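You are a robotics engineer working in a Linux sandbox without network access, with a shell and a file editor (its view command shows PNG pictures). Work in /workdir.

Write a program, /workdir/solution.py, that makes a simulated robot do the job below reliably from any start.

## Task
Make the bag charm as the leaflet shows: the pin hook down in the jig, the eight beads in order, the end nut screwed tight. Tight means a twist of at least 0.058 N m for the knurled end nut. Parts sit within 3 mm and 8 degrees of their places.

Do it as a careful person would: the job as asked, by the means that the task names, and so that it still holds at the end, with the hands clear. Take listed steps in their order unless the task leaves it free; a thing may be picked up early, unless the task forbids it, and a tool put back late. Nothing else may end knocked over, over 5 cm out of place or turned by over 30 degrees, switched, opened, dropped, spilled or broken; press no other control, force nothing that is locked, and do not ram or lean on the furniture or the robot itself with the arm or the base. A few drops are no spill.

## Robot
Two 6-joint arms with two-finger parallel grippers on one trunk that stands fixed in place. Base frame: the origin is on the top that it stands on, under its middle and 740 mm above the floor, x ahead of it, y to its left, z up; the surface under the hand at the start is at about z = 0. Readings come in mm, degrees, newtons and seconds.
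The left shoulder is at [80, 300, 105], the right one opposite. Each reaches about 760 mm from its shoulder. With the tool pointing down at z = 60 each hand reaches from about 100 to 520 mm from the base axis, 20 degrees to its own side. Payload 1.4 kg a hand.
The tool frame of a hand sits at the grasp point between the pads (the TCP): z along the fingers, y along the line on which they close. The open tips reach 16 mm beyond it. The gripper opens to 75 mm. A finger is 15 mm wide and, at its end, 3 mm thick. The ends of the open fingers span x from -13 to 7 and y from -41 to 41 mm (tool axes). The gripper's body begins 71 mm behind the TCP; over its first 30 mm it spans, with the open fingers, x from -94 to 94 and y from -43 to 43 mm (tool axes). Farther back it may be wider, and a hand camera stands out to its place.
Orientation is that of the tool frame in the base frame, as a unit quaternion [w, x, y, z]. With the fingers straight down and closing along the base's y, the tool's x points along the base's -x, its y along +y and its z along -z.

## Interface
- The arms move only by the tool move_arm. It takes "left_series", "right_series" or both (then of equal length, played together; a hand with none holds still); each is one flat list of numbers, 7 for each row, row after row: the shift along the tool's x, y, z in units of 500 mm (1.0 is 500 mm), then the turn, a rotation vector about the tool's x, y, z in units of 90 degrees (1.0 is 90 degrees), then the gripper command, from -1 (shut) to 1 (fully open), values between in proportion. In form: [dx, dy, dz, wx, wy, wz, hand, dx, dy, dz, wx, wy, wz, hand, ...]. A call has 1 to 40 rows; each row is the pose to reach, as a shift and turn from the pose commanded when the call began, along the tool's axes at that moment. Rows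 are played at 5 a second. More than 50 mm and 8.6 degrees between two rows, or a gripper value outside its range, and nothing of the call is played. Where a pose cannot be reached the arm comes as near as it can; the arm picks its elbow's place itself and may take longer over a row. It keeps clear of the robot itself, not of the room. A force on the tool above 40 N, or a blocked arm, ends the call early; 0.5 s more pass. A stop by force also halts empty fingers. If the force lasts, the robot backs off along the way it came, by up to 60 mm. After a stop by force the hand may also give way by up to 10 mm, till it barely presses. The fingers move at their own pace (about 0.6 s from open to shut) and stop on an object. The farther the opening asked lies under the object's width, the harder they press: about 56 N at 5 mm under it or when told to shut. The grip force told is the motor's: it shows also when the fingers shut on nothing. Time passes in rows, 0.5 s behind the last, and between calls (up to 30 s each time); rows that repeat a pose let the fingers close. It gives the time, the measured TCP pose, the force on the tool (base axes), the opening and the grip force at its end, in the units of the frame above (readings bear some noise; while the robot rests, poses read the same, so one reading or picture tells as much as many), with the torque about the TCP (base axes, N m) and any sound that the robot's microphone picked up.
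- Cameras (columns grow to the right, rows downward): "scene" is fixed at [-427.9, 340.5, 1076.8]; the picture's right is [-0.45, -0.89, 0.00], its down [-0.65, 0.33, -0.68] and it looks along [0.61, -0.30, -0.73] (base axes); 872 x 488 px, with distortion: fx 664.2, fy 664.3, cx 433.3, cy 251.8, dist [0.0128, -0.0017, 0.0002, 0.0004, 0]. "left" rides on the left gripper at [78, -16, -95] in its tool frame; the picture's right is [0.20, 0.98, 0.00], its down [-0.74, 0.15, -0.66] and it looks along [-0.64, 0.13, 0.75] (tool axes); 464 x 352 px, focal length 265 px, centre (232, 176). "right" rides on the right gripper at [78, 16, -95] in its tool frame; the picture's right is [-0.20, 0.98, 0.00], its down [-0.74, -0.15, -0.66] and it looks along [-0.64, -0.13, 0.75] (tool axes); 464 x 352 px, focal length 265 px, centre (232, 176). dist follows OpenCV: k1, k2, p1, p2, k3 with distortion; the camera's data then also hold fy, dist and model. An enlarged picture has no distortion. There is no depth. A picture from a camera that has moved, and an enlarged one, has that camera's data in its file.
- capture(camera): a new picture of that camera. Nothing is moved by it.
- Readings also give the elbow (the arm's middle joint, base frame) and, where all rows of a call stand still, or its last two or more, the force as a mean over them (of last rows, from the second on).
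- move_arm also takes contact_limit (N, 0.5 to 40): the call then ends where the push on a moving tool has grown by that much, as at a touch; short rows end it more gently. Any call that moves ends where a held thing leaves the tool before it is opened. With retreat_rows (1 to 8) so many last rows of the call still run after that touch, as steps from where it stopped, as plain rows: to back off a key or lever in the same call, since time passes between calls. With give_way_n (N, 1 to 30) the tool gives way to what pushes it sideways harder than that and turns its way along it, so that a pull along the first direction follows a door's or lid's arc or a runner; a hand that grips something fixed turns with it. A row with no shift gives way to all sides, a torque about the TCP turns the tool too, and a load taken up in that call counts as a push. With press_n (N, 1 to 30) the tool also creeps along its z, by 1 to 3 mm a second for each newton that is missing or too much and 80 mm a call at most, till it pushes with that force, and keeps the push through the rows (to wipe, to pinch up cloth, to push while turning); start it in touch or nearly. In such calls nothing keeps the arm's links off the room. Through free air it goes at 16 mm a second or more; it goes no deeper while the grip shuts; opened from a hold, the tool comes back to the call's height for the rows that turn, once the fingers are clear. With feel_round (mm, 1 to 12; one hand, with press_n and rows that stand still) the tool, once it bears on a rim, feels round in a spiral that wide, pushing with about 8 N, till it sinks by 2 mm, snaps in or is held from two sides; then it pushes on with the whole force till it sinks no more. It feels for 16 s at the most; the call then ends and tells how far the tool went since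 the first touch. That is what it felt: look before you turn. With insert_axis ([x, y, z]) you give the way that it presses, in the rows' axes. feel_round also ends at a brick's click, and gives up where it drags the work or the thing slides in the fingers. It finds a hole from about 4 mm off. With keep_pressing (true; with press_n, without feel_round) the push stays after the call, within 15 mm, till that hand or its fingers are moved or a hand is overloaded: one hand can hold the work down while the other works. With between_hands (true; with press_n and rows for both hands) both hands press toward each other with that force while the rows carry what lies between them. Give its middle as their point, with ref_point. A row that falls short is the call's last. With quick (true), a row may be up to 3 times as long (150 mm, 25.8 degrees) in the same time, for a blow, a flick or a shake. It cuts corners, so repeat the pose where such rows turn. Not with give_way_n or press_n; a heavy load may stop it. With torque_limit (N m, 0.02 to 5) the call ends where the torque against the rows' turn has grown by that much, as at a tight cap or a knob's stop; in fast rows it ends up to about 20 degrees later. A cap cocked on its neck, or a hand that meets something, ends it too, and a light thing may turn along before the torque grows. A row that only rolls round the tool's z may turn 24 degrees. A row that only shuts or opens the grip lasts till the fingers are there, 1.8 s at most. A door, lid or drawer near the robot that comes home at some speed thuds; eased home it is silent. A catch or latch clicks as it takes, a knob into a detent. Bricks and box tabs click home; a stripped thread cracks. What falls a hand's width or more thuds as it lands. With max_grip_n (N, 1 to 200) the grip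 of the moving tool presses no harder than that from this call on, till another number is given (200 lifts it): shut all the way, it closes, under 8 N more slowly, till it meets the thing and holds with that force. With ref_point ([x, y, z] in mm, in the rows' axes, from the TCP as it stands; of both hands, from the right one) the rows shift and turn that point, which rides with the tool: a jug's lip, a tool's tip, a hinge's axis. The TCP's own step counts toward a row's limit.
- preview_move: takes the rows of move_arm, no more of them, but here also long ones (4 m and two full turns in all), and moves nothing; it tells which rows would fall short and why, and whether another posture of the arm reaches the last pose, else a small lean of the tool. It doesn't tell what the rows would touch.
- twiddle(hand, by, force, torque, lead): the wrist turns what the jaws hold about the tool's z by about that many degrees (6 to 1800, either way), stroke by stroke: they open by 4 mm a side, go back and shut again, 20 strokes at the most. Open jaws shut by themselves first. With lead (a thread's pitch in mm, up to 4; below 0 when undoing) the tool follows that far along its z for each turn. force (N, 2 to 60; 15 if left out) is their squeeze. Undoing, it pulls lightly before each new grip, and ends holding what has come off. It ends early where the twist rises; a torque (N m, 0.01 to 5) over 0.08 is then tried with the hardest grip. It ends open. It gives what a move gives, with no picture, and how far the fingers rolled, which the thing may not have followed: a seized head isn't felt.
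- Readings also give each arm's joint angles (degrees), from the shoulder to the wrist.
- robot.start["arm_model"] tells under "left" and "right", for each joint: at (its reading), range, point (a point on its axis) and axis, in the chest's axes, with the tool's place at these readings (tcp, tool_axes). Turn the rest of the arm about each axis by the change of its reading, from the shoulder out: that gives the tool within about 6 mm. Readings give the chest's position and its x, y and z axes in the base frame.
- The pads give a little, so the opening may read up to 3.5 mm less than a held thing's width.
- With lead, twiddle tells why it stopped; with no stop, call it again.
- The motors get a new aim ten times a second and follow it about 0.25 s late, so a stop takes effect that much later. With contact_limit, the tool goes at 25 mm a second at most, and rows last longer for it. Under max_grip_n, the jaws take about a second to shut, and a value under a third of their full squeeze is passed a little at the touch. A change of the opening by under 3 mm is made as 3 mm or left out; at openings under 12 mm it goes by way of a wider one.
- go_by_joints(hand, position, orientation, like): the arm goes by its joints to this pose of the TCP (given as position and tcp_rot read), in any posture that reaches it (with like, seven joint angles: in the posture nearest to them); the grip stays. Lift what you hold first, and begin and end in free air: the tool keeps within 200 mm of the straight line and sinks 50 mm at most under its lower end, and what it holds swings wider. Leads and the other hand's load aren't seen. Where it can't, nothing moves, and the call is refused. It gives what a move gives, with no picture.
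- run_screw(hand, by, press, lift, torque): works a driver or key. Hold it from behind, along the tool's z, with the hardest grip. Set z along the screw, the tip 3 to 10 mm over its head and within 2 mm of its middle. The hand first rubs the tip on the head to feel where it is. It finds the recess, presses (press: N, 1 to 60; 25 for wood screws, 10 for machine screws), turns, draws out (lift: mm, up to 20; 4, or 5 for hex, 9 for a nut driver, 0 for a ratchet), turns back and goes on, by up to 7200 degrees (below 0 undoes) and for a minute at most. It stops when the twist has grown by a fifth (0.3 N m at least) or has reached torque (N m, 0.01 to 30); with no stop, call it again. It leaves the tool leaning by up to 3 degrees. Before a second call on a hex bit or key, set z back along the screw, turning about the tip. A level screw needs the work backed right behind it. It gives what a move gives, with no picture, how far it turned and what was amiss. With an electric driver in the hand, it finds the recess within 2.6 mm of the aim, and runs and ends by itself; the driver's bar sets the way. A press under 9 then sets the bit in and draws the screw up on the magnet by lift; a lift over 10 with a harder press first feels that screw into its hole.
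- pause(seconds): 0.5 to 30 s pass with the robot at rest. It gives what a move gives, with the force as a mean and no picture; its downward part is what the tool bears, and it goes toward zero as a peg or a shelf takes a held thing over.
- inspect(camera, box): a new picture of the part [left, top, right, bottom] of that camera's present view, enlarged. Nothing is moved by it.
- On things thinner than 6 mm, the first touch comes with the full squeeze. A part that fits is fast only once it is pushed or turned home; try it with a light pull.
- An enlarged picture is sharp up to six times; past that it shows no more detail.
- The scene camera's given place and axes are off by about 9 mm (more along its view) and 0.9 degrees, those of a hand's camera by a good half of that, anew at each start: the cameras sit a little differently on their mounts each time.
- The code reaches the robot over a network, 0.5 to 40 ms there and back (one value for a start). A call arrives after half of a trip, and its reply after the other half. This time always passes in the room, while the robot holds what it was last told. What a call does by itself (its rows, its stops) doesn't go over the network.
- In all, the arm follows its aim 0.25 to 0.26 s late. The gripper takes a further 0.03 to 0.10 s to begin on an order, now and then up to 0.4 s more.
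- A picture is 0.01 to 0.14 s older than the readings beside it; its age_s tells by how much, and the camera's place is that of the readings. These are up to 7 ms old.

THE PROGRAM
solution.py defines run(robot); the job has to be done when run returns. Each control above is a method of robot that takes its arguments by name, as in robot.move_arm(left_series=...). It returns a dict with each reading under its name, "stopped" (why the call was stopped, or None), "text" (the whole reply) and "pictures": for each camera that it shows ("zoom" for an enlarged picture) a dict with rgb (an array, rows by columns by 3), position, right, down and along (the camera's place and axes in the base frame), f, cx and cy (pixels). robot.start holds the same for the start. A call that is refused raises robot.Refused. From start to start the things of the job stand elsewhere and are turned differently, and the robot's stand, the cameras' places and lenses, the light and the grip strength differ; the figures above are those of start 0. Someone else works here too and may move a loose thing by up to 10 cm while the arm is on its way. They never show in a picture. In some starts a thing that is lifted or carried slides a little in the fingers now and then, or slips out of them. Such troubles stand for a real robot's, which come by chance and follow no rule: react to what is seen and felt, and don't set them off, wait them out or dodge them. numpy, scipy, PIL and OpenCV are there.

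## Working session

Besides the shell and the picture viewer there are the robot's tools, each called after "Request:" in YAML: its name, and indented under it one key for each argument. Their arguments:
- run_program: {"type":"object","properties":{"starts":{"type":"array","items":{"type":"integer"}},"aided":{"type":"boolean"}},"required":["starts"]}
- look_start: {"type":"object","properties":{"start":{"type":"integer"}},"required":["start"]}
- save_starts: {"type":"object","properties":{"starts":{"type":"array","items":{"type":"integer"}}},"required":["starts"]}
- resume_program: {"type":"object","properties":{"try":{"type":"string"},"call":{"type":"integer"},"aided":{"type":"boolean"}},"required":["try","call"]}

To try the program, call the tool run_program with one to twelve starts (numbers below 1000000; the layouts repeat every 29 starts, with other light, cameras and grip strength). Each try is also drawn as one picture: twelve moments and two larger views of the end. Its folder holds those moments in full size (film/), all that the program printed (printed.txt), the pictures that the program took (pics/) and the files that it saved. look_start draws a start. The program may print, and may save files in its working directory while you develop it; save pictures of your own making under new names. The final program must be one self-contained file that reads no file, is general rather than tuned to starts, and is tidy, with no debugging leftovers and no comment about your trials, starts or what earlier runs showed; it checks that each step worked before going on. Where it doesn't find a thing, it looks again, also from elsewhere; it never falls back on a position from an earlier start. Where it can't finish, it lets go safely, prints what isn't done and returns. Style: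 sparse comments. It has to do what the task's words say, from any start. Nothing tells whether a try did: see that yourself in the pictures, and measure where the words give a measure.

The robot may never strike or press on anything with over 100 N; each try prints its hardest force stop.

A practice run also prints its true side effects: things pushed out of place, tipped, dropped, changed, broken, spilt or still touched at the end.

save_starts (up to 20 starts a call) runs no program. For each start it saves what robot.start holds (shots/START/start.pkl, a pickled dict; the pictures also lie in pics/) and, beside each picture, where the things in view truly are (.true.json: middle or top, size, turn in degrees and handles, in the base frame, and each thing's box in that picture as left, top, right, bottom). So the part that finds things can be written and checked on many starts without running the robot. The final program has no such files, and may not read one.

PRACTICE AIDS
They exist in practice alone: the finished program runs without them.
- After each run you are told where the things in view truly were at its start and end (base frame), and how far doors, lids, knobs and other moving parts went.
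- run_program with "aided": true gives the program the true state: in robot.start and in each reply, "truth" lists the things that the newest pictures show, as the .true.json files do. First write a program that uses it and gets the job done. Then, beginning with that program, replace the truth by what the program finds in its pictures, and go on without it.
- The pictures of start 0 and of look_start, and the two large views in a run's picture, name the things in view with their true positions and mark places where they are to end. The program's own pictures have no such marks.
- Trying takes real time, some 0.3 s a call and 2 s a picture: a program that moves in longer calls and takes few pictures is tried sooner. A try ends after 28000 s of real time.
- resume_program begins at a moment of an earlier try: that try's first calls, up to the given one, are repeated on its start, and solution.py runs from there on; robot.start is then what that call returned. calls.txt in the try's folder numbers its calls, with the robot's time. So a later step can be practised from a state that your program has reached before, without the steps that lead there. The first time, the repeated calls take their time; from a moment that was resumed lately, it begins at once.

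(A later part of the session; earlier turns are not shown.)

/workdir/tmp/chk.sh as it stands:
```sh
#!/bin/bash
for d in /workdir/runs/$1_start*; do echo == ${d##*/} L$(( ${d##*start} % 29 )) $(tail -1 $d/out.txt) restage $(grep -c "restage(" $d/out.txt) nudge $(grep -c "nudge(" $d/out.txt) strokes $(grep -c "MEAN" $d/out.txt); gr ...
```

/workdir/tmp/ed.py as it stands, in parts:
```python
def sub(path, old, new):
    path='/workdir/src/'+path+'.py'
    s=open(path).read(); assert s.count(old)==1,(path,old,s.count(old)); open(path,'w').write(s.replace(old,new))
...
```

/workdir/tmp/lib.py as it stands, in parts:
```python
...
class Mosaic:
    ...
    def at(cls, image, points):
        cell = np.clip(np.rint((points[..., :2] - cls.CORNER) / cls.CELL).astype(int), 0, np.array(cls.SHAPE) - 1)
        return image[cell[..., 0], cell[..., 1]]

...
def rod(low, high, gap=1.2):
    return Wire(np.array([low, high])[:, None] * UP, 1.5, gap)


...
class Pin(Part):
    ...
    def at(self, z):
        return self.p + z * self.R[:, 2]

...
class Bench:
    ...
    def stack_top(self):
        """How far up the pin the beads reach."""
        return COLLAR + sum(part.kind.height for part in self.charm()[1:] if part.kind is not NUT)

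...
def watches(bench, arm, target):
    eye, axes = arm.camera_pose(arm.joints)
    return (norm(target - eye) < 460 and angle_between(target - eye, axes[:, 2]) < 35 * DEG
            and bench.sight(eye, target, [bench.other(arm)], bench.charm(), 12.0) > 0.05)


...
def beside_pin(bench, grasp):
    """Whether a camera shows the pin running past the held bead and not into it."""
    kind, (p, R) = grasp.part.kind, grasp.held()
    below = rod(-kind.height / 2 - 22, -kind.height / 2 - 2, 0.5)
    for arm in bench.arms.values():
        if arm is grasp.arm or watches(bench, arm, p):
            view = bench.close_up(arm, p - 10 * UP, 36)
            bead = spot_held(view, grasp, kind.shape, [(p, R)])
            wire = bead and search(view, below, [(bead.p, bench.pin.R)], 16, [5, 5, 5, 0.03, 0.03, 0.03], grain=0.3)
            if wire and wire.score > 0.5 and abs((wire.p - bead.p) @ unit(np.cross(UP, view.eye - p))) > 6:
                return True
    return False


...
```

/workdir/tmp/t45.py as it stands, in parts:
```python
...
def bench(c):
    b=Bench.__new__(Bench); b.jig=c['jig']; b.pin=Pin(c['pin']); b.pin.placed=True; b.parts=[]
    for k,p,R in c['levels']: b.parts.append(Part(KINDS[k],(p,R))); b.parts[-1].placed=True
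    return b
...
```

View /workdir/tmp/o.png

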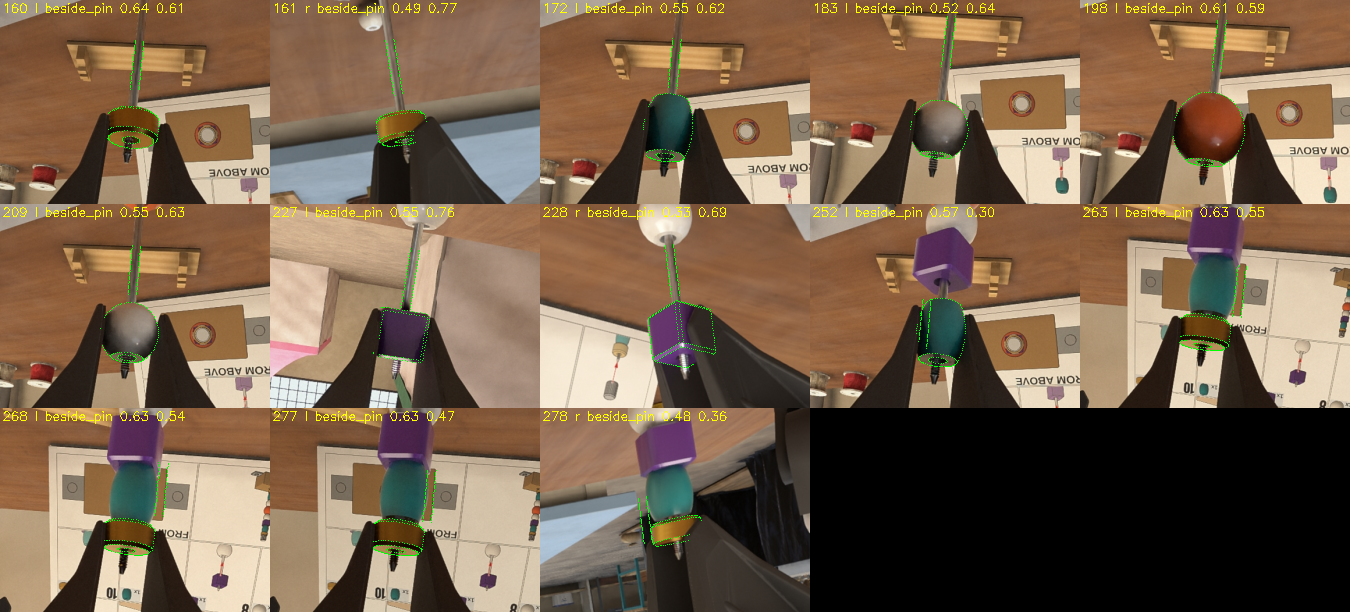

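```bash
cd /workdir; export OMP_NUM_THREADS=1 OPENBLAS_NUM_THREADS=1; cp -r src tmp/src_v11; PYTHONPATH=tmp python - <<'E'
from ed import *
sub('job','''    below = rod(-kind.height / 2 - 22, -kind.height / 2 - 2, 0.5)
    for arm in bench.arms.values():
        if arm is grasp.arm or watches(bench, arm, p):''','''    below = rod(-kind.height / 2 - 22, -kind.height / 2 - 2, 0.5)
    bare = (p - bench.pin.at(bench.stack_top()))[2] - kind.height / 2
    for arm in bench.arms.values():
        if bare > 20 and (arm is grasp.arm or watches(bench, arm, p)):''')
E
cat src/kin.py src/world.py src/arm.py
```

```text
"""Makes the beaded bag charm: pin into the jig, eight beads in order, end nut tight.

Lengths are in mm and angles in radians, unless a name or a call says degrees.
"""
import itertools
import re

import cv2
import numpy as np
from scipy import ndimage
from scipy.optimize import least_squares
from scipy.spatial.transform import Rotation

SIDE = {"left": 1, "right": -1}
OTHER = {"left": "right", "right": "left"}
DOWN = np.diag([-1.0, 1.0, -1.0])
X, Y, UP = np.eye(3)
DEG = np.pi / 180


class Trouble(Exception):
    """A step did not work."""


# ---------------------------------------------------------------- geometry

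def spin(axis, angle):
    angle = np.asarray(angle, float)
    i, j = (axis + 1) % 3, (axis + 2) % 3
    R = np.zeros(angle.shape + (3, 3))
    R[..., axis, axis] = 1
    R[..., i, i] = R[..., j, j] = np.cos(angle)
    R[..., j, i] = np.sin(angle)
    R[..., i, j] = -np.sin(angle)
    return R


def norm(v):
    return np.linalg.norm(v, axis=-1)


def unit(v):
    v = np.asarray(v, float)
    return v / np.maximum(norm(v), 1e-9)[..., None]


def turn(vector):
    return Rotation.from_rotvec(vector).as_matrix()


def rotvec(R):
    return Rotation.from_matrix(R).as_rotvec()


def across(v, direction):
    return v - (v @ direction) * direction


def meeting_point(eyes, rays):
    flat = [np.eye(3) - np.outer(ray, ray) for ray in rays]
    return np.linalg.solve(sum(flat), sum(P @ eye for P, eye in zip(flat, eyes)))


def wrap(angle, period=2 * np.pi):
    return (angle + period / 2) % period - period / 2


def bearing(v):
    return np.arctan2(v[..., 1], v[..., 0])


def angle_between(a, b):
    return np.arccos(np.clip(np.sum(unit(a) * unit(b), -1), -1, 1))


def axes_along(z):
    """The least turn that brings the vertical to z."""
    axis = np.cross(UP, z)
    return turn((unit(axis) if norm(axis) > 1e-9 else X) * angle_between(UP, z))


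def orient(heading, tilt):
    """Tool axes: the closing line level, the fingers leaning ahead by tilt."""
    return spin(2, heading) @ spin(1, -np.asarray(tilt)) @ DOWN


def grid(*ranges):
    return [g.ravel() for g in np.meshgrid(*ranges, indexing="ij")]


# -------------------------------------------------------------- kinematics

UPPER_ARM = np.array([0, 0, 264.0])
FOREARM = np.array([245.0, 0, 60])
WRIST = np.array([0, 0, -74.0])
HAND = np.array([-44, 0, -166.3])


def shoulder(side):
    return np.array([60.0, 300.0 * SIDE[side], 105.0])


def chain(side, q):
    """Shoulder, elbow, wrist, wrist centre and TCP, and the tool's axes."""
    q = np.moveaxis(np.asarray(q, float), -1, 0)
    R = spin(2, q[0])
    points = [shoulder(side) + R @ (20 * X)]
    for pitch, link in ((q[1], UPPER_ARM), (q[2] - np.pi / 2, FOREARM), (q[3] - np.pi / 2, WRIST)):
        R = R @ spin(1, pitch)
        points.append(points[-1] + R @ link)
    R = R @ spin(0, -q[4]) @ spin(2, -q[5])
    points.append(points[-1] + R @ HAND)
    return np.stack(points, -2), R @ DOWN


def fk(side, q):
    points, R = chain(side, q)
    return points[..., 4, :], R


def ik(side, p, R):
    """Joint angles for a pose, and their least distance from a limit in degrees."""
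    R = R @ DOWN
    c = p - R @ HAND - shoulder(side)
    yaw = bearing(c)
    M = spin(2, -yaw) @ R
    pitch = np.arctan2(M[..., 0, 2], M[..., 2, 2])
    x = norm(c[..., :2]) - 20 - WRIST[2] * np.sin(pitch)
    z = c[..., 2] - WRIST[2] * np.cos(pitch)
    upper, fore = norm(UPPER_ARM), norm(FOREARM)
    stretch = (x * x + z * z - upper ** 2 - fore ** 2) / (2 * upper * fore)
    bend = np.arccos(np.clip(stretch, -1, 1))
    lean = np.arctan2(x, z) - np.arctan2(fore * np.sin(bend), upper + fore * np.cos(bend))
    elbow = bend + np.arctan2(FOREARM[2], FOREARM[0])
    q = np.stack([yaw, lean, elbow, pitch + np.pi - lean - elbow,
                  np.arcsin(np.clip(M[..., 1, 2], -1, 1)), -np.arctan2(M[..., 1, 0], M[..., 1, 1])], -1)
    return q, joint_room(q)


def joint_room(q):
    low, high = np.array([[-148, -88, 24, -88, -88, -118], [148, 118, 175, 88, 88, 118]])
    return np.minimum(q / DEG - low, high - q / DEG).min(-1)


def gravity_load(side, q):
    """Rough torque of the arm's weight about each joint, in N m."""
    points, R = chain(side, q)
    q = np.asarray(q)
    across = spin(2, q[..., 0]) @ Y
    wrist_axis = -spin(2, q[..., 0]) @ spin(1, q[..., 1:4].sum(-1) - np.pi) @ X
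    axes = [across, across, across, wrist_axis, R[..., 2]]
    P = np.moveaxis(points, -2, 0)
    masses = [(1.4, (P[0] + P[1]) / 2), (1.0, (P[1] + P[2]) / 2), (0.45, (P[2] + P[3]) / 2),
              (0.4, P[3] + R @ [0, 0, 20]), (0.6, P[3] + R @ [8, 0, 90])]
    load = [sum(m * np.sum(np.cross(c - P[min(j, 3)], -UP) * axes[j], -1) for m, c in masses[j:])
            for j in range(5)]
    return 9.81e-3 * np.stack([0 * load[0]] + load, -1)


# --------------------------------------------------------------- obstacles

LEAFLET_WIDTH, LEAFLET_LENGTH, LEAFLET_LEAN = 420.0, 297.0, 27 * DEG
# the camera mast and the arms' feet, as rods with a radius
POSTS = [(0 * UP, 44 * UP, 48), (0 * UP, np.array([-90.0, 0, 700]), 36)]
POSTS += [(shoulder(side) * [1, 1, 0], shoulder(side), 48) for side in SIDE]


def hand_spheres(side, opening):
    """The gripper as rows of x, y, z and radius in the tool's axes."""
    finger = [(14.4, (-3.5, 0.5, 4.4), 1.6), (10, (-7, -1, 4.6), 1.9), (5, (-11.5, -3.5, 4.6), 2.2),
              (-1, (-16, -6, 4.3), 2.6), (-8, (-20, -8, 3.5), 3.5), (-17, (-23, -10, 2), 6),
              (-30, (-30, -15, 0), 9), (-48, (-44, -23, -2), 13), (-64, (-84, -63, -33, -3), 13)]
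    rows = [(x, s * (opening / 2 + r), z, r) for z, xs, r in finger for x in xs for s in (-1, 1)]
    rows += [(x, y, -86, 19) for x in (-77, -55, -33, -11) for y in (-26, 0, 26)]
    rows += [(-44, 0, -120, 34), (-44, 0, -166, 42), (85, -17 * SIDE[side], -104, 17),
             (50, -11 * SIDE[side], -110, 11), (15, -7 * SIDE[side], -115, 11)]
    return np.array(rows, float)


def arm_spheres(points, R, hand):
    """Centres and radii of spheres that cover an arm: the hand's, those of the wrist's motor, and ten on the links."""
    upper, fore, wrist = np.moveaxis(np.diff(points[..., :4, None, :], axis=-3), -3, 0)
    outward = unit(np.cross(wrist, np.cross(upper, fore)))
    centres = [points[..., 4:, :] + hand[:, :3] @ np.swapaxes(R, -1, -2),
               points[..., 3:4, :] + np.array([[42], [72]]) * outward - 0.05 * wrist]
    radii = [hand[:, 3], [34, 34]]
    for link, shares, radius in ((2, (0, 0.5), 44), (1, (0, 0.2, 0.4, 0.6, 0.8), 44), (0, (0.3, 0.55, 0.8), 38)):
        a, b = points[..., link:link + 1, :], points[..., link + 1:link + 2, :]
        centres.append(a + np.array(shares)[:, None] * (b - a))
        radii.append([radius] * len(shares))
    return np.concatenate(centres, -2), np.concatenate(radii)


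def to_box(points, centre, yaw, half):
    d = np.abs((points - centre) @ spin(2, yaw)) - half
    return norm(np.maximum(d, 0)) + np.minimum(d.max(-1), 0)


def to_rod(points, a, b, radius):
    along = np.clip((points - a) @ (b - a) / max((b - a) @ (b - a), 1e-9), 0, 1)
    return norm(points - a - along[..., None] * (b - a)) - radius


def to_feet(points, plate=20.0):
    plates = [to_box(points, shoulder(side) * [1, 1, 0], 0.0, np.array([37, 102, plate])) for side in SIDE]
    return np.min(plates + [to_rod(points, *post) for post in POSTS], 0)


def to_leaflet(points, foot, yaw):
    """The leaflet's lower edge runs along its x through foot; it leans back toward its y."""
    x, y, z = np.moveaxis((points - foot) @ spin(2, yaw), -1, 0)
    d = np.stack([z * np.sin(LEAFLET_LEAN) - y * np.cos(LEAFLET_LEAN), np.abs(x) - LEAFLET_WIDTH / 2,
                  z - LEAFLET_LENGTH * np.cos(LEAFLET_LEAN)], -1)
    return norm(np.maximum(d, 0)) + np.minimum(d.max(-1), 0)


def find_path(start, goal, clearance, margin):
    """Joint-space corners of a short way that keeps the margin, except near its ends; None if there is none."""
    ends = clearance(np.array([start, goal])) - 1.0
    low, high = np.array([[-140, -68, 35, -80, -70, -100], [140, 100, 166, 80, 70, 100]]) * DEG

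    def free_share(a, b):
        q = np.linspace(a, b, int(np.abs(b - a).sum() / ((3 if ends.min() > 9 else 1.5) * DEG)) + 2)
        away = np.maximum(np.abs(q[:, None] - [start, goal]).max(2) - DEG, 0)
        return max(np.cumprod(clearance(q) >= np.minimum(margin, (ends + 140 * away).min(1))).sum() - 1, 0) / (len(q) - 1)

    def raised(q, by):
        return np.clip(q + by * np.array([0, -1.0, 0.2, 0.3, 0, 0]), low, high)

    def grow(tree, target):
        """Extends the nearest of the tree's ways toward the target; tells whether it got there."""
        way = min(tree, key=lambda way: norm(way[-1] - target))
        share = free_share(way[-1], target)
        if share == 1 or share * norm(target - way[-1]) > 4 * DEG:
            tree.append(way + [target if share == 1 else way[-1] + 0.8 * share * (target - way[-1])])
        return share == 1

    def shortened(path):
        far = next((i for i in range(len(path) - 1, 1, -1) if free_share(path[0], path[i]) == 1), 1)
        return path[:1] + (shortened(path[far:]) if far + 1 < len(path) else path[-1:])

    ways = [[]]
    for by in np.array([6, 12, 20, 30, 45]) * DEG:
        ways += [[raised((start + goal) / 2, by)], [raised(start, by), raised(goal, by)]]
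    for path in ([start, *vias, goal] for vias in ways):
        if all(free_share(a, b) == 1 for a, b in zip(path, path[1:])):
            return path
    rng, trees = np.random.default_rng(0), ([[start]], [[goal]])
    for attempt in range(300):
        tree, other = trees[::-1] if attempt % 2 else trees
        size, spread = len(tree), rng.uniform(5, 30) * DEG
        grow(tree, raised(tree[rng.integers(size)][-1] + rng.normal(0, spread, 6), spread / 2))
        if len(tree) > size and grow(other, tree[-1][-1]):
            return shortened(trees[0][-1] + trees[1][-1][-2::-1])
    return None


# -------------------------------------------------------------------- arms

def picture_axes(picture):
    axes = np.array([picture["right"], picture["down"], picture["along"]], float).T
    return Rotation.from_matrix(axes).as_matrix()


class Arm:
    """One arm with its camera. Joint angles are the motors'; poses are true ones, by the calibration."""

    # joint offsets, sag per N m, camera shift and turn, shift and tilt of the arm's foot, wrist play
    USUAL = np.r_[np.array([0, 0.4, 0, 0, 0, 0, 0, 0.03, 0.08, 0.2, 0.6, 0]) * DEG, np.zeros(6), 2.7, 0, 0,
                  np.array([0, -0.9, 0.3]) * DEG]
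    SPREAD = np.r_[np.array([1, 0.7, 0.7, 2.8, 1.8, 3, 0.001, 0.06, 0.1, 0.4, 0.6, 0.3]) * DEG, 3.5, 3.5, 9.0,
                   [0.5 * DEG] * 3, 3.5, 3.0, 3.0, np.array([0.35, 0.4, 0.2]) * DEG]

    def __init__(self, robot, side):
        self.robot, self.side = robot, side
        self.errors = self.USUAL.copy()
        self.reading = robot.start
        self.aim = self.read_pose()
        self.grip, self.load, self.refused = self.opening, np.zeros((0, 4)), []
        picture = robot.start["pictures"][side]
        p, R = self.aim
        self.mount = R.T @ (picture["position"] - p), R.T @ picture_axes(picture)

    @property
    def opening(self):
        return self.reading[self.side + "_opening"]

    def read_pose(self):
        w, *xyz = self.reading[self.side + "_tcp_rot"]
        return np.array(self.reading[self.side + "_position"]), Rotation.from_quat(xyz + [w]).as_matrix()

    @property
    def joints(self):
        return ik(self.side, *self.read_pose())[0]

    @property
    def aimed_joints(self):
        return ik(self.side, *self.aim)[0]

    @property
    def pose(self):
        return self.pose_at(self.joints)

    @property
    def aimed_pose(self):
        return self.pose_at(self.aimed_joints)

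    def joint_error(self, q, errors):
        load = gravity_load(self.side, q)
        return errors[:6] + errors[6:12] * load + np.eye(6)[4] * errors[23] * np.tanh(load / 0.1)

    def foot(self, errors):
        place, tilt = shoulder(self.side) * [1, 1, 0], turn([*errors[21:23], 0])
        return place + errors[18:21] + 235 * errors[3] * X - tilt @ place, tilt

    def links(self, q, errors=None):
        errors = self.errors if errors is None else errors
        points, R = chain(self.side, q + self.joint_error(q, errors))
        shift, tilt = self.foot(errors)
        return shift + points @ tilt.T, tilt @ R

    def pose_at(self, q, errors=None):
        points, R = self.links(q, errors)
        return points[..., 4, :], R

    def reach(self, p, R):
        """Joint angles for a pose, and the room that the motors have left there in degrees."""
        shift, tilt = self.foot(self.errors)
        bent, room = ik(self.side, (p - shift) @ tilt, tilt.T @ R)
        q = bent - self.joint_error(bent - self.joint_error(bent - self.errors[:6], self.errors), self.errors)
        return q, np.minimum(joint_room(q), room + 3)

    def spheres(self, q, opening):
        return arm_spheres(*self.links(q), np.r_[hand_spheres(self.side, opening), self.load])

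    def camera_in_tool(self, errors=None):
        errors = self.errors if errors is None else errors
        return self.mount[0] + self.mount[1] @ errors[12:15], self.mount[1] @ turn(errors[15:18])

    def camera_pose(self, q, errors=None):
        p, R = self.pose_at(q, errors)
        shift, axes = self.camera_in_tool(errors)
        return p + R @ shift, R @ axes

    def picture_joints(self, picture):
        R = picture_axes(picture) @ self.mount[1].T
        return ik(self.side, picture["position"] - R @ self.mount[0], R)[0]

    def rows(self, joints, grip):
        (p, R), (points, axes) = self.aim, fk(self.side, joints)
        rows = np.c_[(points - p) @ R / 500, rotvec(R.T @ axes) / (np.pi / 2),
                     np.full(len(joints), np.clip(grip / 37.5 - 1, -1, 1))]
        return {self.side + "_series": rows.ravel().tolist()}

    def may_pass(self, joints, grip, vias=()):
        """Whether the robot's own guard lets the arm take all of these joint angles, coming by way of the vias."""
        corners = [self.aimed_joints, *vias, joints[0]]
        lead = np.concatenate([np.linspace(a, b, 30 // (len(vias) + 1)) for a, b in zip(corners, corners[1:])])
        text = self.robot.preview_move(**self.rows(np.r_[lead, joints], grip))["text"]
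        short = re.search(r"fall short: row ([\d, ]+)", text)
        return not short or int(short[1].split(",")[-1]) <= len(lead)

    def play(self, joints, grip=None, **options):
        """Plays joint angles as rows."""
        self.grip = self.grip if grip is None else grip
        for first in range(0, len(joints), 40):
            part = joints[first:first + 40]
            self.reading = self.robot.move_arm(**self.rows(part, self.grip), **options)
            self.aim, why, text = fk(self.side, part[-1]), self.reading["stopped"], self.reading["text"]
            if why or (self.strayed(2.5) and "out of reach" in text):
                self.refused.append(part[-1])
                self.aim = self.read_pose()
                raise Trouble(why or "the arm did not get to a pose")
        if self.strayed(12):    # it may still be swinging
            self.reading = {**self.robot.pause(seconds=1.0), "text": text}

    def strayed(self, by):
        p, R = self.read_pose()
        return norm(p - self.aim[0]) + 150 * norm(rotvec(R.T @ self.aim[1])) > by

    def pace(self, joints, step):
        """Rows along a finely sampled way: even steps, eased at both ends."""
        points, axes = fk(self.side, joints)
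        turns = norm(rotvec(np.swapaxes(axes[:-1], 1, 2) @ axes[1:]))
        cost = np.maximum(norm(np.diff(points, axis=0)) / step, turns / min(7.5 * DEG, step * 0.5 * DEG))
        cost = np.r_[0, np.cumsum(cost + 1e-9)]
        count = int(np.ceil(cost[-1])) + 1
        speed = np.ones(count)
        speed[[0, -1]] = 0.5
        at = np.cumsum(speed) / speed.sum() * cost[-1]
        return np.stack([np.interp(at, cost, j) for j in joints.T], 1)

    def follow(self, corners, step):
        corners = [self.aimed_joints] + list(corners)
        fine = np.concatenate([np.linspace(a, b, 40) for a, b in zip(corners, corners[1:])])
        self.play(self.pace(fine, step))
        if self.strayed(10):
            self.aim = self.read_pose()

    def way_to(self, p, R):
        """The joint angles along a straight way of the aim; None if it leaves the arm's reach."""
        p0, R0 = self.aimed_pose
        share = np.linspace(0, 1, 30)[:, None]
        joints, room = self.reach(p0 + share * (p - p0), R0 @ turn(share * rotvec(R0.T @ R)))
        return None if room.min() < min(0, room[0] - 0.5) else joints

    def line(self, p, R, step=12.0):
        joints = self.way_to(p, R)
        if joints is None:
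            raise Trouble("a pose is out of reach")
        self.play(self.pace(joints, step))

    def shift(self, by, swing=(0, 0, 0), step=12.0):
        p, R = self.aimed_pose
        self.line(p + by, turn(swing) @ R, step)

    def may_shift(self, by):
        p, R = self.aimed_pose
        joints = self.way_to(p + by, R)
        return joints is not None and self.may_pass(joints[2::3], self.grip)

    def back_off(self, by):
        """Draws the hand back along its fingers, or as nearly so as the joints and the robot's guard allow."""
        R = self.aimed_pose[1]
        for length, slant in itertools.product((by, by / 2), (0, 0.4, -0.4, 1, -1, 2.5)):
            way = length * unit(slant * np.sign(R[2, 0]) * R[:, 0] - R[:, 2])
            if way[2] > -1 and self.may_shift(way):
                return self.shift(way)

    def go(self, p, R, tolerance=0.7, tries=3, step=12.0):
        """Moves straight until the pose that is read is the given one."""
        start = self.aimed_pose
        for _ in range(tries):
            self.shift(p - self.pose[0], rotvec(R @ self.pose[1].T), step)
            if self.strayed(30) or "leant on" in self.reading["text"]:
                self.refused.append(self.aimed_joints)
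                self.line(*start)
                raise Trouble("the arm is blocked")
            if norm(p - self.pose[0]) < tolerance:
                return

    def set_grip(self, opening, **options):
        self.play(np.array([self.aimed_joints] * 2), opening, **options)

    def twist(self, count):
        """The torque on the tool about the vertical, as a mean of so many readings."""
        readings = [self.reading] + [self.robot.pause(seconds=0.5) for _ in range(count - 1)]
        return np.mean([reading[self.side + "_torque"][2] for reading in readings])
```

```bash
cd /workdir; ./build.sh solution.py src/dev.py src/full.py; python -c "import ast;ast.parse(open('solution.py').read())"; python -c "print([s%29 for s in (402,403,405,410,409,415)])"; du -sh runs; df -h . | tail -1
```

```text
[25, 26, 28, 4, 3, 9]
18G	runs
/dev/vda        252G   20G   62G  25% /
```

Request:
run_program:
  starts: [402,403,405,410,409,415]
  aided: true

```text
start 402: the program ran to its end; ended at 1301 s after 994 calls; force stops 0; side effects: none; picture: runs/055_start402/film.png
truly, at the start (base frame, mm): charm pin middle [455.0, -62.0, 22.0], turned -17.0 degrees; gold disc bead middle [441.0, 194.0, 5.0], turned -159.0 degrees; teal barrel bead middle [194.0, 127.0, 10.0], turned -29.0 degrees; white round bead middle [438.0, 74.0, 9.0], turned -122.0 degrees; large orange bead middle [210.0, 189.0, 12.0], turned -39.0 degrees; white round bead middle [363.0, 171.0, 9.0], turned 105.0 degrees; purple cube bead middle [455.0, 134.0, 9.0], turned -178.0 degrees; teal barrel bead middle [383.0, 229.0, 10.0], turned -151.0 degrees; gold disc bead middle [228.0, -90.0, 5.0], turned 106.0 degrees; knurled end nut middle [177.0, -33.0, 8.0], turned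 93.0 degrees; green cube bead middle [335.0, 395.0, 19.0], turned -90.0 degrees; bead board middle [305.0, 340.0, 8.0], turned -90.0 degrees; black barrel bead middle [275.0, 340.0, 20.0], turned -90.0 degrees; pin rest middle [454.0, -65.0, 13.0], turned -107.0 degrees; bead board middle [311.0, -68.0, 8.0], turned -96.0 degrees; leaflet middle [650.0, 141.0, 133.0], turned -83.0 degrees
truly, at the end (base frame, mm): charm pin middle [280.0, 150.0, 93.0], turned -88.0 degrees; gold disc bead middle [280.0, 150.0, 41.0], turned 172.0 degrees; teal barrel bead middle [281.0, 150.0, 152.0], turned -56.0 degrees; white round bead middle [281.0, 150.0, 116.0], turned -106.0 degrees; large orange bead middle [280.0, 150.0, 95.0], turned -59.0 degrees; white round bead middle [281.0, 150.0, 75.0], turned 106.0 degrees; purple cube bead middle [281.0, 150.0, 133.0], turned -180.0 degrees; teal barrel bead middle [280.0, 150.0, 56.0], turned 177.0 degrees; gold disc bead middle [280.0, 150.0, 166.0], turned 123.0 degrees; knurled end nut middle [280.0, 150.0, 178.0], turned 69.0 degrees; black barrel bead middle [275.0, 340.0, 20.0], turned -90.0 degrees; green cube bead middle [335.0, 395.0, 19.0], turned -90.0 degrees; bead board middle [305.0, 340.0, 8.0], turned -90.0 degrees
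The charm is made.

start 403: the program ran to its end; ended at 957 s after 762 calls; force stops 0; side effects: none; picture: runs/055_start403/film.png
truly, at the start (base frame, mm): charm pin middle [455.0, -217.0, 22.0], turned 21.0 degrees; gold disc bead middle [205.0, 202.0, 5.0], turned 47.0 degrees; teal barrel bead middle [218.0, 10.0, 10.0], turned -47.0 degrees; white round bead middle [406.0, 14.0, 9.0], turned -140.0 degrees; large orange bead middle [339.0, -127.0, 22.0], turned -39.0 degrees; white round bead middle [177.0, -61.0, 9.0], turned -65.0 degrees; purple cube bead middle [335.0, 59.0, 9.0], turned -32.0 degrees; teal barrel bead middle [448.0, -15.0, 10.0], turned 121.0 degrees; gold disc bead middle [194.0, -178.0, 5.0], turned 177.0 degrees; knurled end nut middle [371.0, -304.0, 7.0], turned -1.0 degrees; green cube bead middle [335.0, 245.0, 19.0], turned -90.0 degrees; pink round bead middle [344.0, -207.0, 19.0], turned -87.0 degrees; pin rest middle [457.0, -220.0, 13.0], turned -69.0 degrees; bead board middle [314.0, -209.0, 8.0], turned -87.0 degrees; bead board middle [305.0, 190.0, 8.0], turned -90.0 degrees; black barrel bead middle [275.0, 190.0, 20.0], turned -90.0 degrees
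truly, at the end (base frame, mm): gold disc bead middle [280.0, 0.0, 42.0], turned -20.0 degrees; teal barrel bead middle [280.0, -1.0, 152.0], turned 6.0 degrees; large orange bead middle [280.0, 0.0, 95.0], turned -14.0 degrees; white round bead middle [280.0, -1.0, 116.0], turned -150.0 degrees; purple cube bead middle [279.0, -1.0, 133.0], turned -94.0 degrees; teal barrel bead middle [280.0, 0.0, 56.0], turned 151.0 degrees; gold disc bead middle [279.0, -1.0, 166.0], turned 122.0 degrees; knurled end nut middle [280.0, 0.0, 178.0], turned 123.0 degrees; green cube bead middle [335.0, 245.0, 19.0], turned -90.0 degrees; black barrel bead middle [275.0, 190.0, 20.0], turned -90.0 degrees; bead board middle [314.0, -209.0, 8.0], turned -87.0 degrees; pink round bead middle [344.0, -207.0, 19.0], turned -87.0 degrees; bead board middle [305.0, 190.0, 8.0], turned -90.0 degrees; pin rest middle [458.0, -220.0, 13.0], turned -69.0 degrees
The charm is made.

start 405: the program ran to its end; ended at 1079 s after 852 calls; force stops 0; side effects: none; picture: runs/055_start405/film.png
truly, at the start (base frame, mm): charm pin middle [341.0, -191.0, 22.0], turned -11.0 degrees; gold disc bead middle [346.0, 158.0, 5.0], turned -58.0 degrees; teal barrel bead middle [369.0, -42.0, 10.0], turned -176.0 degrees; white round bead middle [252.0, 57.0, 9.0], turned -136.0 degrees; large orange bead middle [104.0, 4.0, 12.0], turned -110.0 degrees; white round bead middle [318.0, 275.0, 9.0], turned 169.0 degrees; purple cube bead middle [174.0, -33.0, 9.0], turned 59.0 degrees; teal barrel bead middle [258.0, 2.0, 10.0], turned -74.0 degrees; gold disc bead middle [373.0, 102.0, 5.0], turned 31.0 degrees; knurled end nut middle [103.0, -105.0, 8.0], turned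 -180.0 degrees; pin rest middle [341.0, -195.0, 13.0], turned -101.0 degrees; green cube bead middle [235.0, 295.0, 19.0], turned -90.0 degrees; bead board middle [205.0, 240.0, 8.0], turned -90.0 degrees; leaflet middle [522.0, 87.0, 133.0], turned -94.0 degrees; pink round bead middle [235.0, -140.0, 19.0], turned -90.0 degrees; black barrel bead middle [175.0, 240.0, 20.0], turned -90.0 degrees
truly, at the end (base frame, mm): gold disc bead middle [180.0, 51.0, 42.0], turned -40.0 degrees; teal barrel bead middle [180.0, 50.0, 152.0], turned 108.0 degrees; white round bead middle [180.0, 51.0, 75.0], turned -83.0 degrees; large orange bead middle [180.0, 51.0, 95.0], turned -6.0 degrees; white round bead middle [180.0, 50.0, 116.0], turned 68.0 degrees; purple cube bead middle [180.0, 51.0, 133.0], turned -93.0 degrees; teal barrel bead middle [180.0, 50.0, 56.0], turned -153.0 degrees; gold disc bead middle [180.0, 50.0, 166.0], turned -68.0 degrees; knurled end nut middle [180.0, 50.0, 178.0], turned -121.0 degrees; green cube bead middle [235.0, 295.0, 19.0], turned -90.0 degrees; black barrel bead middle [175.0, 240.0, 20.0], turned -90.0 degrees; bead board middle [205.0, 240.0, 8.0], turned -90.0 degrees; pink round bead middle [235.0, -140.0, 19.0], turned -90.0 degrees; pin rest middle [338.0, -194.0, 13.0], turned -103.0 degrees; bead board middle [205.0, -140.0, 8.0], turned -90.0 degrees
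The charm is made.

start 410: the program ran to its end; ended at 1108 s after 835 calls; force stops 0; side effects: none; picture: runs/055_start410/film.png
truly, at the start (base frame, mm): charm pin middle [428.0, -34.0, 22.0], turned -2.0 degrees; gold disc bead middle [241.0, 207.0, 5.0], turned -151.0 degrees; teal barrel bead middle [405.0, 166.0, 10.0], turned 170.0 degrees; white round bead middle [203.0, 403.0, 9.0], turned 9.0 degrees; large orange bead middle [134.0, -11.0, 12.0], turned 4.0 degrees; white round bead middle [373.0, 95.0, 9.0], turned 38.0 degrees; purple cube bead middle [172.0, 104.0, 9.0], turned 148.0 degrees; teal barrel bead middle [304.0, 300.0, 20.0], turned -38.0 degrees; gold disc bead middle [291.0, -139.0, 16.0], turned -95.0 degrees; knurled end nut middle [251.0, 47.0, 8.0], turned 66.0 degrees; bead board middle [345.0, 335.0, 8.0], turned -88.0 degrees; black barrel bead middle [315.0, 334.0, 20.0], turned -88.0 degrees; green cube bead middle [373.0, 391.0, 19.0], turned -88.0 degrees; leaflet middle [614.0, 163.0, 133.0], turned -91.0 degrees; pink round bead middle [345.0, -79.0, 19.0], turned -82.0 degrees; bead board middle [316.0, -83.0, 8.0], turned -82.0 degrees
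truly, at the end (base frame, mm): charm pin middle [280.0, 150.0, 93.0], turned -92.0 degrees; gold disc bead middle [280.0, 151.0, 42.0], turned -112.0 degrees; teal barrel bead middle [279.0, 150.0, 56.0], turned -153.0 degrees; white round bead middle [280.0, 150.0, 116.0], turned -21.0 degrees; large orange bead middle [280.0, 150.0, 95.0], turned 99.0 degrees; white round bead middle [280.0, 150.0, 75.0], turned 63.0 degrees; purple cube bead middle [280.0, 150.0, 133.0], turned 178.0 degrees; teal barrel bead middle [280.0, 150.0, 152.0], turned -138.0 degrees; gold disc bead middle [280.0, 150.0, 166.0], turned 59.0 degrees; knurled end nut middle [280.0, 150.0, 178.0], turned 73.0 degrees; black barrel bead middle [315.0, 334.0, 20.0], turned -88.0 degrees; green cube bead middle [373.0, 391.0, 19.0], turned -88.0 degrees; bead board middle [345.0, 335.0, 8.0], turned -88.0 degrees
The charm is made.

start 409: the program ran to its end; ended at 1288 s after 1020 calls; force stops 0; side effects: none; picture: runs/055_start409/film.png
truly, at the start (base frame, mm): charm pin middle [407.0, -92.0, 22.0], turned 0.0 degrees; gold disc bead middle [171.0, 127.0, 5.0], turned -6.0 degrees; teal barrel bead middle [300.0, -158.0, 10.0], turned 82.0 degrees; large orange bead middle [165.0, -11.0, 12.0], turned -17.0 degrees; white round bead middle [175.0, 266.0, 9.0], turned 80.0 degrees; purple cube bead middle [349.0, 214.0, 9.0], turned 98.0 degrees; teal barrel bead middle [416.0, 350.0, 10.0], turned 17.0 degrees; gold disc bead middle [295.0, 86.0, 6.0], turned -107.0 degrees; knurled end nut middle [190.0, -144.0, 8.0], turned 164.0 degrees; green cube bead middle [335.0, 395.0, 19.0], turned -90.0 degrees; bead board middle [305.0, 340.0, 8.0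], turned -90.0 degrees; black barrel bead middle [275.0, 340.0, 20.0], turned -90.0 degrees; pin rest middle [408.0, -95.0, 13.0], turned -90.0 degrees; leaflet middle [653.0, 258.0, 133.0], turned -105.0 degrees; pink round bead middle [335.0, -40.0, 19.0], turned -90.0 degrees; bead board middle [305.0, -40.0, 8.0], turned -90.0 degrees
truly, at the end (base frame, mm): gold disc bead middle [280.0, 150.0, 41.0], turned -55.0 degrees; teal barrel bead middle [280.0, 150.0, 56.0], turned 171.0 degrees; white round bead middle [280.0, 150.0, 116.0], turned -50.0 degrees; large orange bead middle [280.0, 150.0, 95.0], turned 58.0 degrees; white round bead middle [280.0, 151.0, 75.0], turned -99.0 degrees; purple cube bead middle [280.0, 150.0, 133.0], turned -180.0 degrees; teal barrel bead middle [280.0, 150.0, 152.0], turned -71.0 degrees; gold disc bead middle [280.0, 150.0, 166.0], turned -168.0 degrees; knurled end nut middle [280.0, 150.0, 178.0], turned 1.0 degrees; black barrel bead middle [275.0, 340.0, 20.0], turned -90.0 degrees; green cube bead middle [335.0, 395.0, 19.0], turned -90.0 degrees; bead board middle [305.0, 340.0, 8.0], turned -90.0 degrees
The charm is made.

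start 415: the program ran to its end; ended at 971 s after 779 calls; force stops 0; side effects: none; picture: runs/055_start415/film.png
truly, at the start (base frame, mm): charm pin middle [311.0, -188.0, 22.0], turned 1.0 degrees; gold disc bead middle [87.0, 99.0, 5.0], turned -65.0 degrees; teal barrel bead middle [58.0, -86.0, 10.0], turned 142.0 degrees; white round bead middle [115.0, 48.0, 9.0], turned -47.0 degrees; large orange bead middle [270.0, 20.0, 12.0], turned 149.0 degrees; white round bead middle [116.0, -19.0, 9.0], turned 162.0 degrees; purple cube bead middle [218.0, 317.0, 9.0], turned -23.0 degrees; teal barrel bead middle [419.0, 2.0, 10.0], turned -167.0 degrees; gold disc bead middle [413.0, -77.0, 5.0], turned -166.0 degrees; knurled end nut middle [238.0, -57.0, 8.0], turned 41.0 degrees; pin rest middle [312.0, -191.0, 13.0], turned -89.0 degrees; green cube bead middle [235.0, 245.0, 19.0], turned -90.0 degrees; pink round bead middle [235.0, -190.0, 19.0], turned -90.0 degrees; bead board middle [205.0, 190.0, 8.0], turned -90.0 degrees; bead board middle [205.0, -190.0, 8.0], turned -90.0 degrees; sealed bead jar middle [630.0, 390.0, 40.0], turned -81.0 degrees
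truly, at the end (base frame, mm): gold disc bead middle [180.0, 0.0, 166.0], turned -167.0 degrees; teal barrel bead middle [180.0, 0.0, 152.0], turned 77.0 degrees; white round bead middle [181.0, 0.0, 116.0], turned 2.0 degrees; large orange bead middle [180.0, 0.0, 95.0], turned 131.0 degrees; white round bead middle [181.0, 0.0, 75.0], turned -171.0 degrees; purple cube bead middle [180.0, 0.0, 133.0], turned 177.0 degrees; teal barrel bead middle [180.0, 0.0, 56.0], turned 154.0 degrees; gold disc bead middle [180.0, 0.0, 41.0], turned -40.0 degrees; knurled end nut middle [180.0, 0.0, 178.0], turned -75.0 degrees; green cube bead middle [235.0, 245.0, 19.0], turned -90.0 degrees; black barrel bead middle [175.0, 190.0, 20.0], turned -90.0 degrees; bead board middle [205.0, -190.0, 8.0], turned -90.0 degrees; bead board middle [205.0, 190.0, 8.0], turned -90.0 degrees
The charm is made.
```

```bash
cd /workdir; tmp/chk.sh 055
```

```text
== 055_start402 L25 2144 c994 END rss 471.284 cpu 125.470242771 restage 0 nudge 4 strokes 44
2144 c994 TRUTH charm [280 150  93] y-88 t0 | purple [281 150 133] y-180 t0 | knurled [280 150 178] y69 t0
0.06 0.08 0.07 0.06 0.08 0.07 0.05 0.06 0.03 0.05 0.05 0.06 0.07 0.02 0.02 0.05 0.05 0.05 0.02 0.08 0.14 0.17 0.16 0.15 0.14 0.13 0.09 0.09 0.14 0.15 0.15 0.15 0.16 0.14 0.17 0.11 0.14 0.15 0.13 0.14 0.11 0.16 0.13 0.16 
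== 055_start403 L26 1666 c762 END rss 491.336 cpu 115.904212983 restage 0 nudge 0 strokes 22
1666 c762 TRUTH charm [280   0  93] y88 t0 | purple [279  -1 133] y-94 t0 | knurled [280   0 178] y123 t0
0.01 0.04 0.03 0.06 0.09 -0.06 0.03 0.06 0.07 0.08 0.02 0.03 0.08 0.00 0.05 0.05 0.01 0.04 0.03 0.17 0.19 0.15 
== 055_start405 L28 1773 c852 END rss 473.884 cpu 136.537889397 restage 1 nudge 1 strokes 22
 372 c201 MISHAP thread the fingers did not shut on the gold part
1773 c852 TRUTH charm [180  50  93] y89 t0 | purple [180  51 133] y-93 t0 | knurled [180  50 178] y-121 t0
0.03 0.08 0.03 0.05 0.03 0.03 0.04 0.05 0.08 0.05 0.04 0.04 0.08 0.03 0.03 0.02 0.02 0.02 0.02 0.11 0.20 0.21 
== 055_start409 L3 2139 c1020 END rss 461.372 cpu 163.935842605 restage 0 nudge 5 strokes 29
2139 c1020 TRUTH charm [280 150  93] y92 t0 | purple [280 150 133] y-180 t0 | knurled [280 150 178] y1 t0
0.03 0.04 0.03 0.01 0.05 0.04 0.07 0.08 0.03 0.01 0.03 0.04 0.04 0.01 -0.01 0.03 0.02 0.01 0.03 0.03 0.15 0.06 0.19 0.18 0.20 0.15 0.20 0.23 0.22 
== 055_start410 L4 1883 c835 END rss 451.352 cpu 126.561830992 restage 1 nudge 0 strokes 29
1883 c835 TRUTH charm [280 150  93] y-92 t0 | purple [280 150 133] y178 t0 | knurled [280 150 178] y73 t0
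0.04 0.04 0.09 0.04 0.09 0.07 0.09 0.04 0.02 0.03 0.07 0.00 -0.00 0.02 0.01 0.04 0.01 0.03 0.04 0.11 0.18 0.17 0.13 0.14 0.16 0.16 0.14 0.15 0.15 
== 055_start415 L9 1793 c779 END rss 414.48 cpu 136.140079481 restage 0 nudge 0 strokes 24
1793 c779 TRUTH charm [180   0  93] y89 t0 | purple [180   0 133] y177 t0 | knurled [180   0 178] y-75 t0
0.09 0.07 0.06 0.06 0.03 0.05 0.03 0.01 0.04 0.03 0.00 0.03 0.03 0.04 0.01 0.05 0.04 0.04 0.04 0.14 0.12 0.14 0.20 0.16 
```

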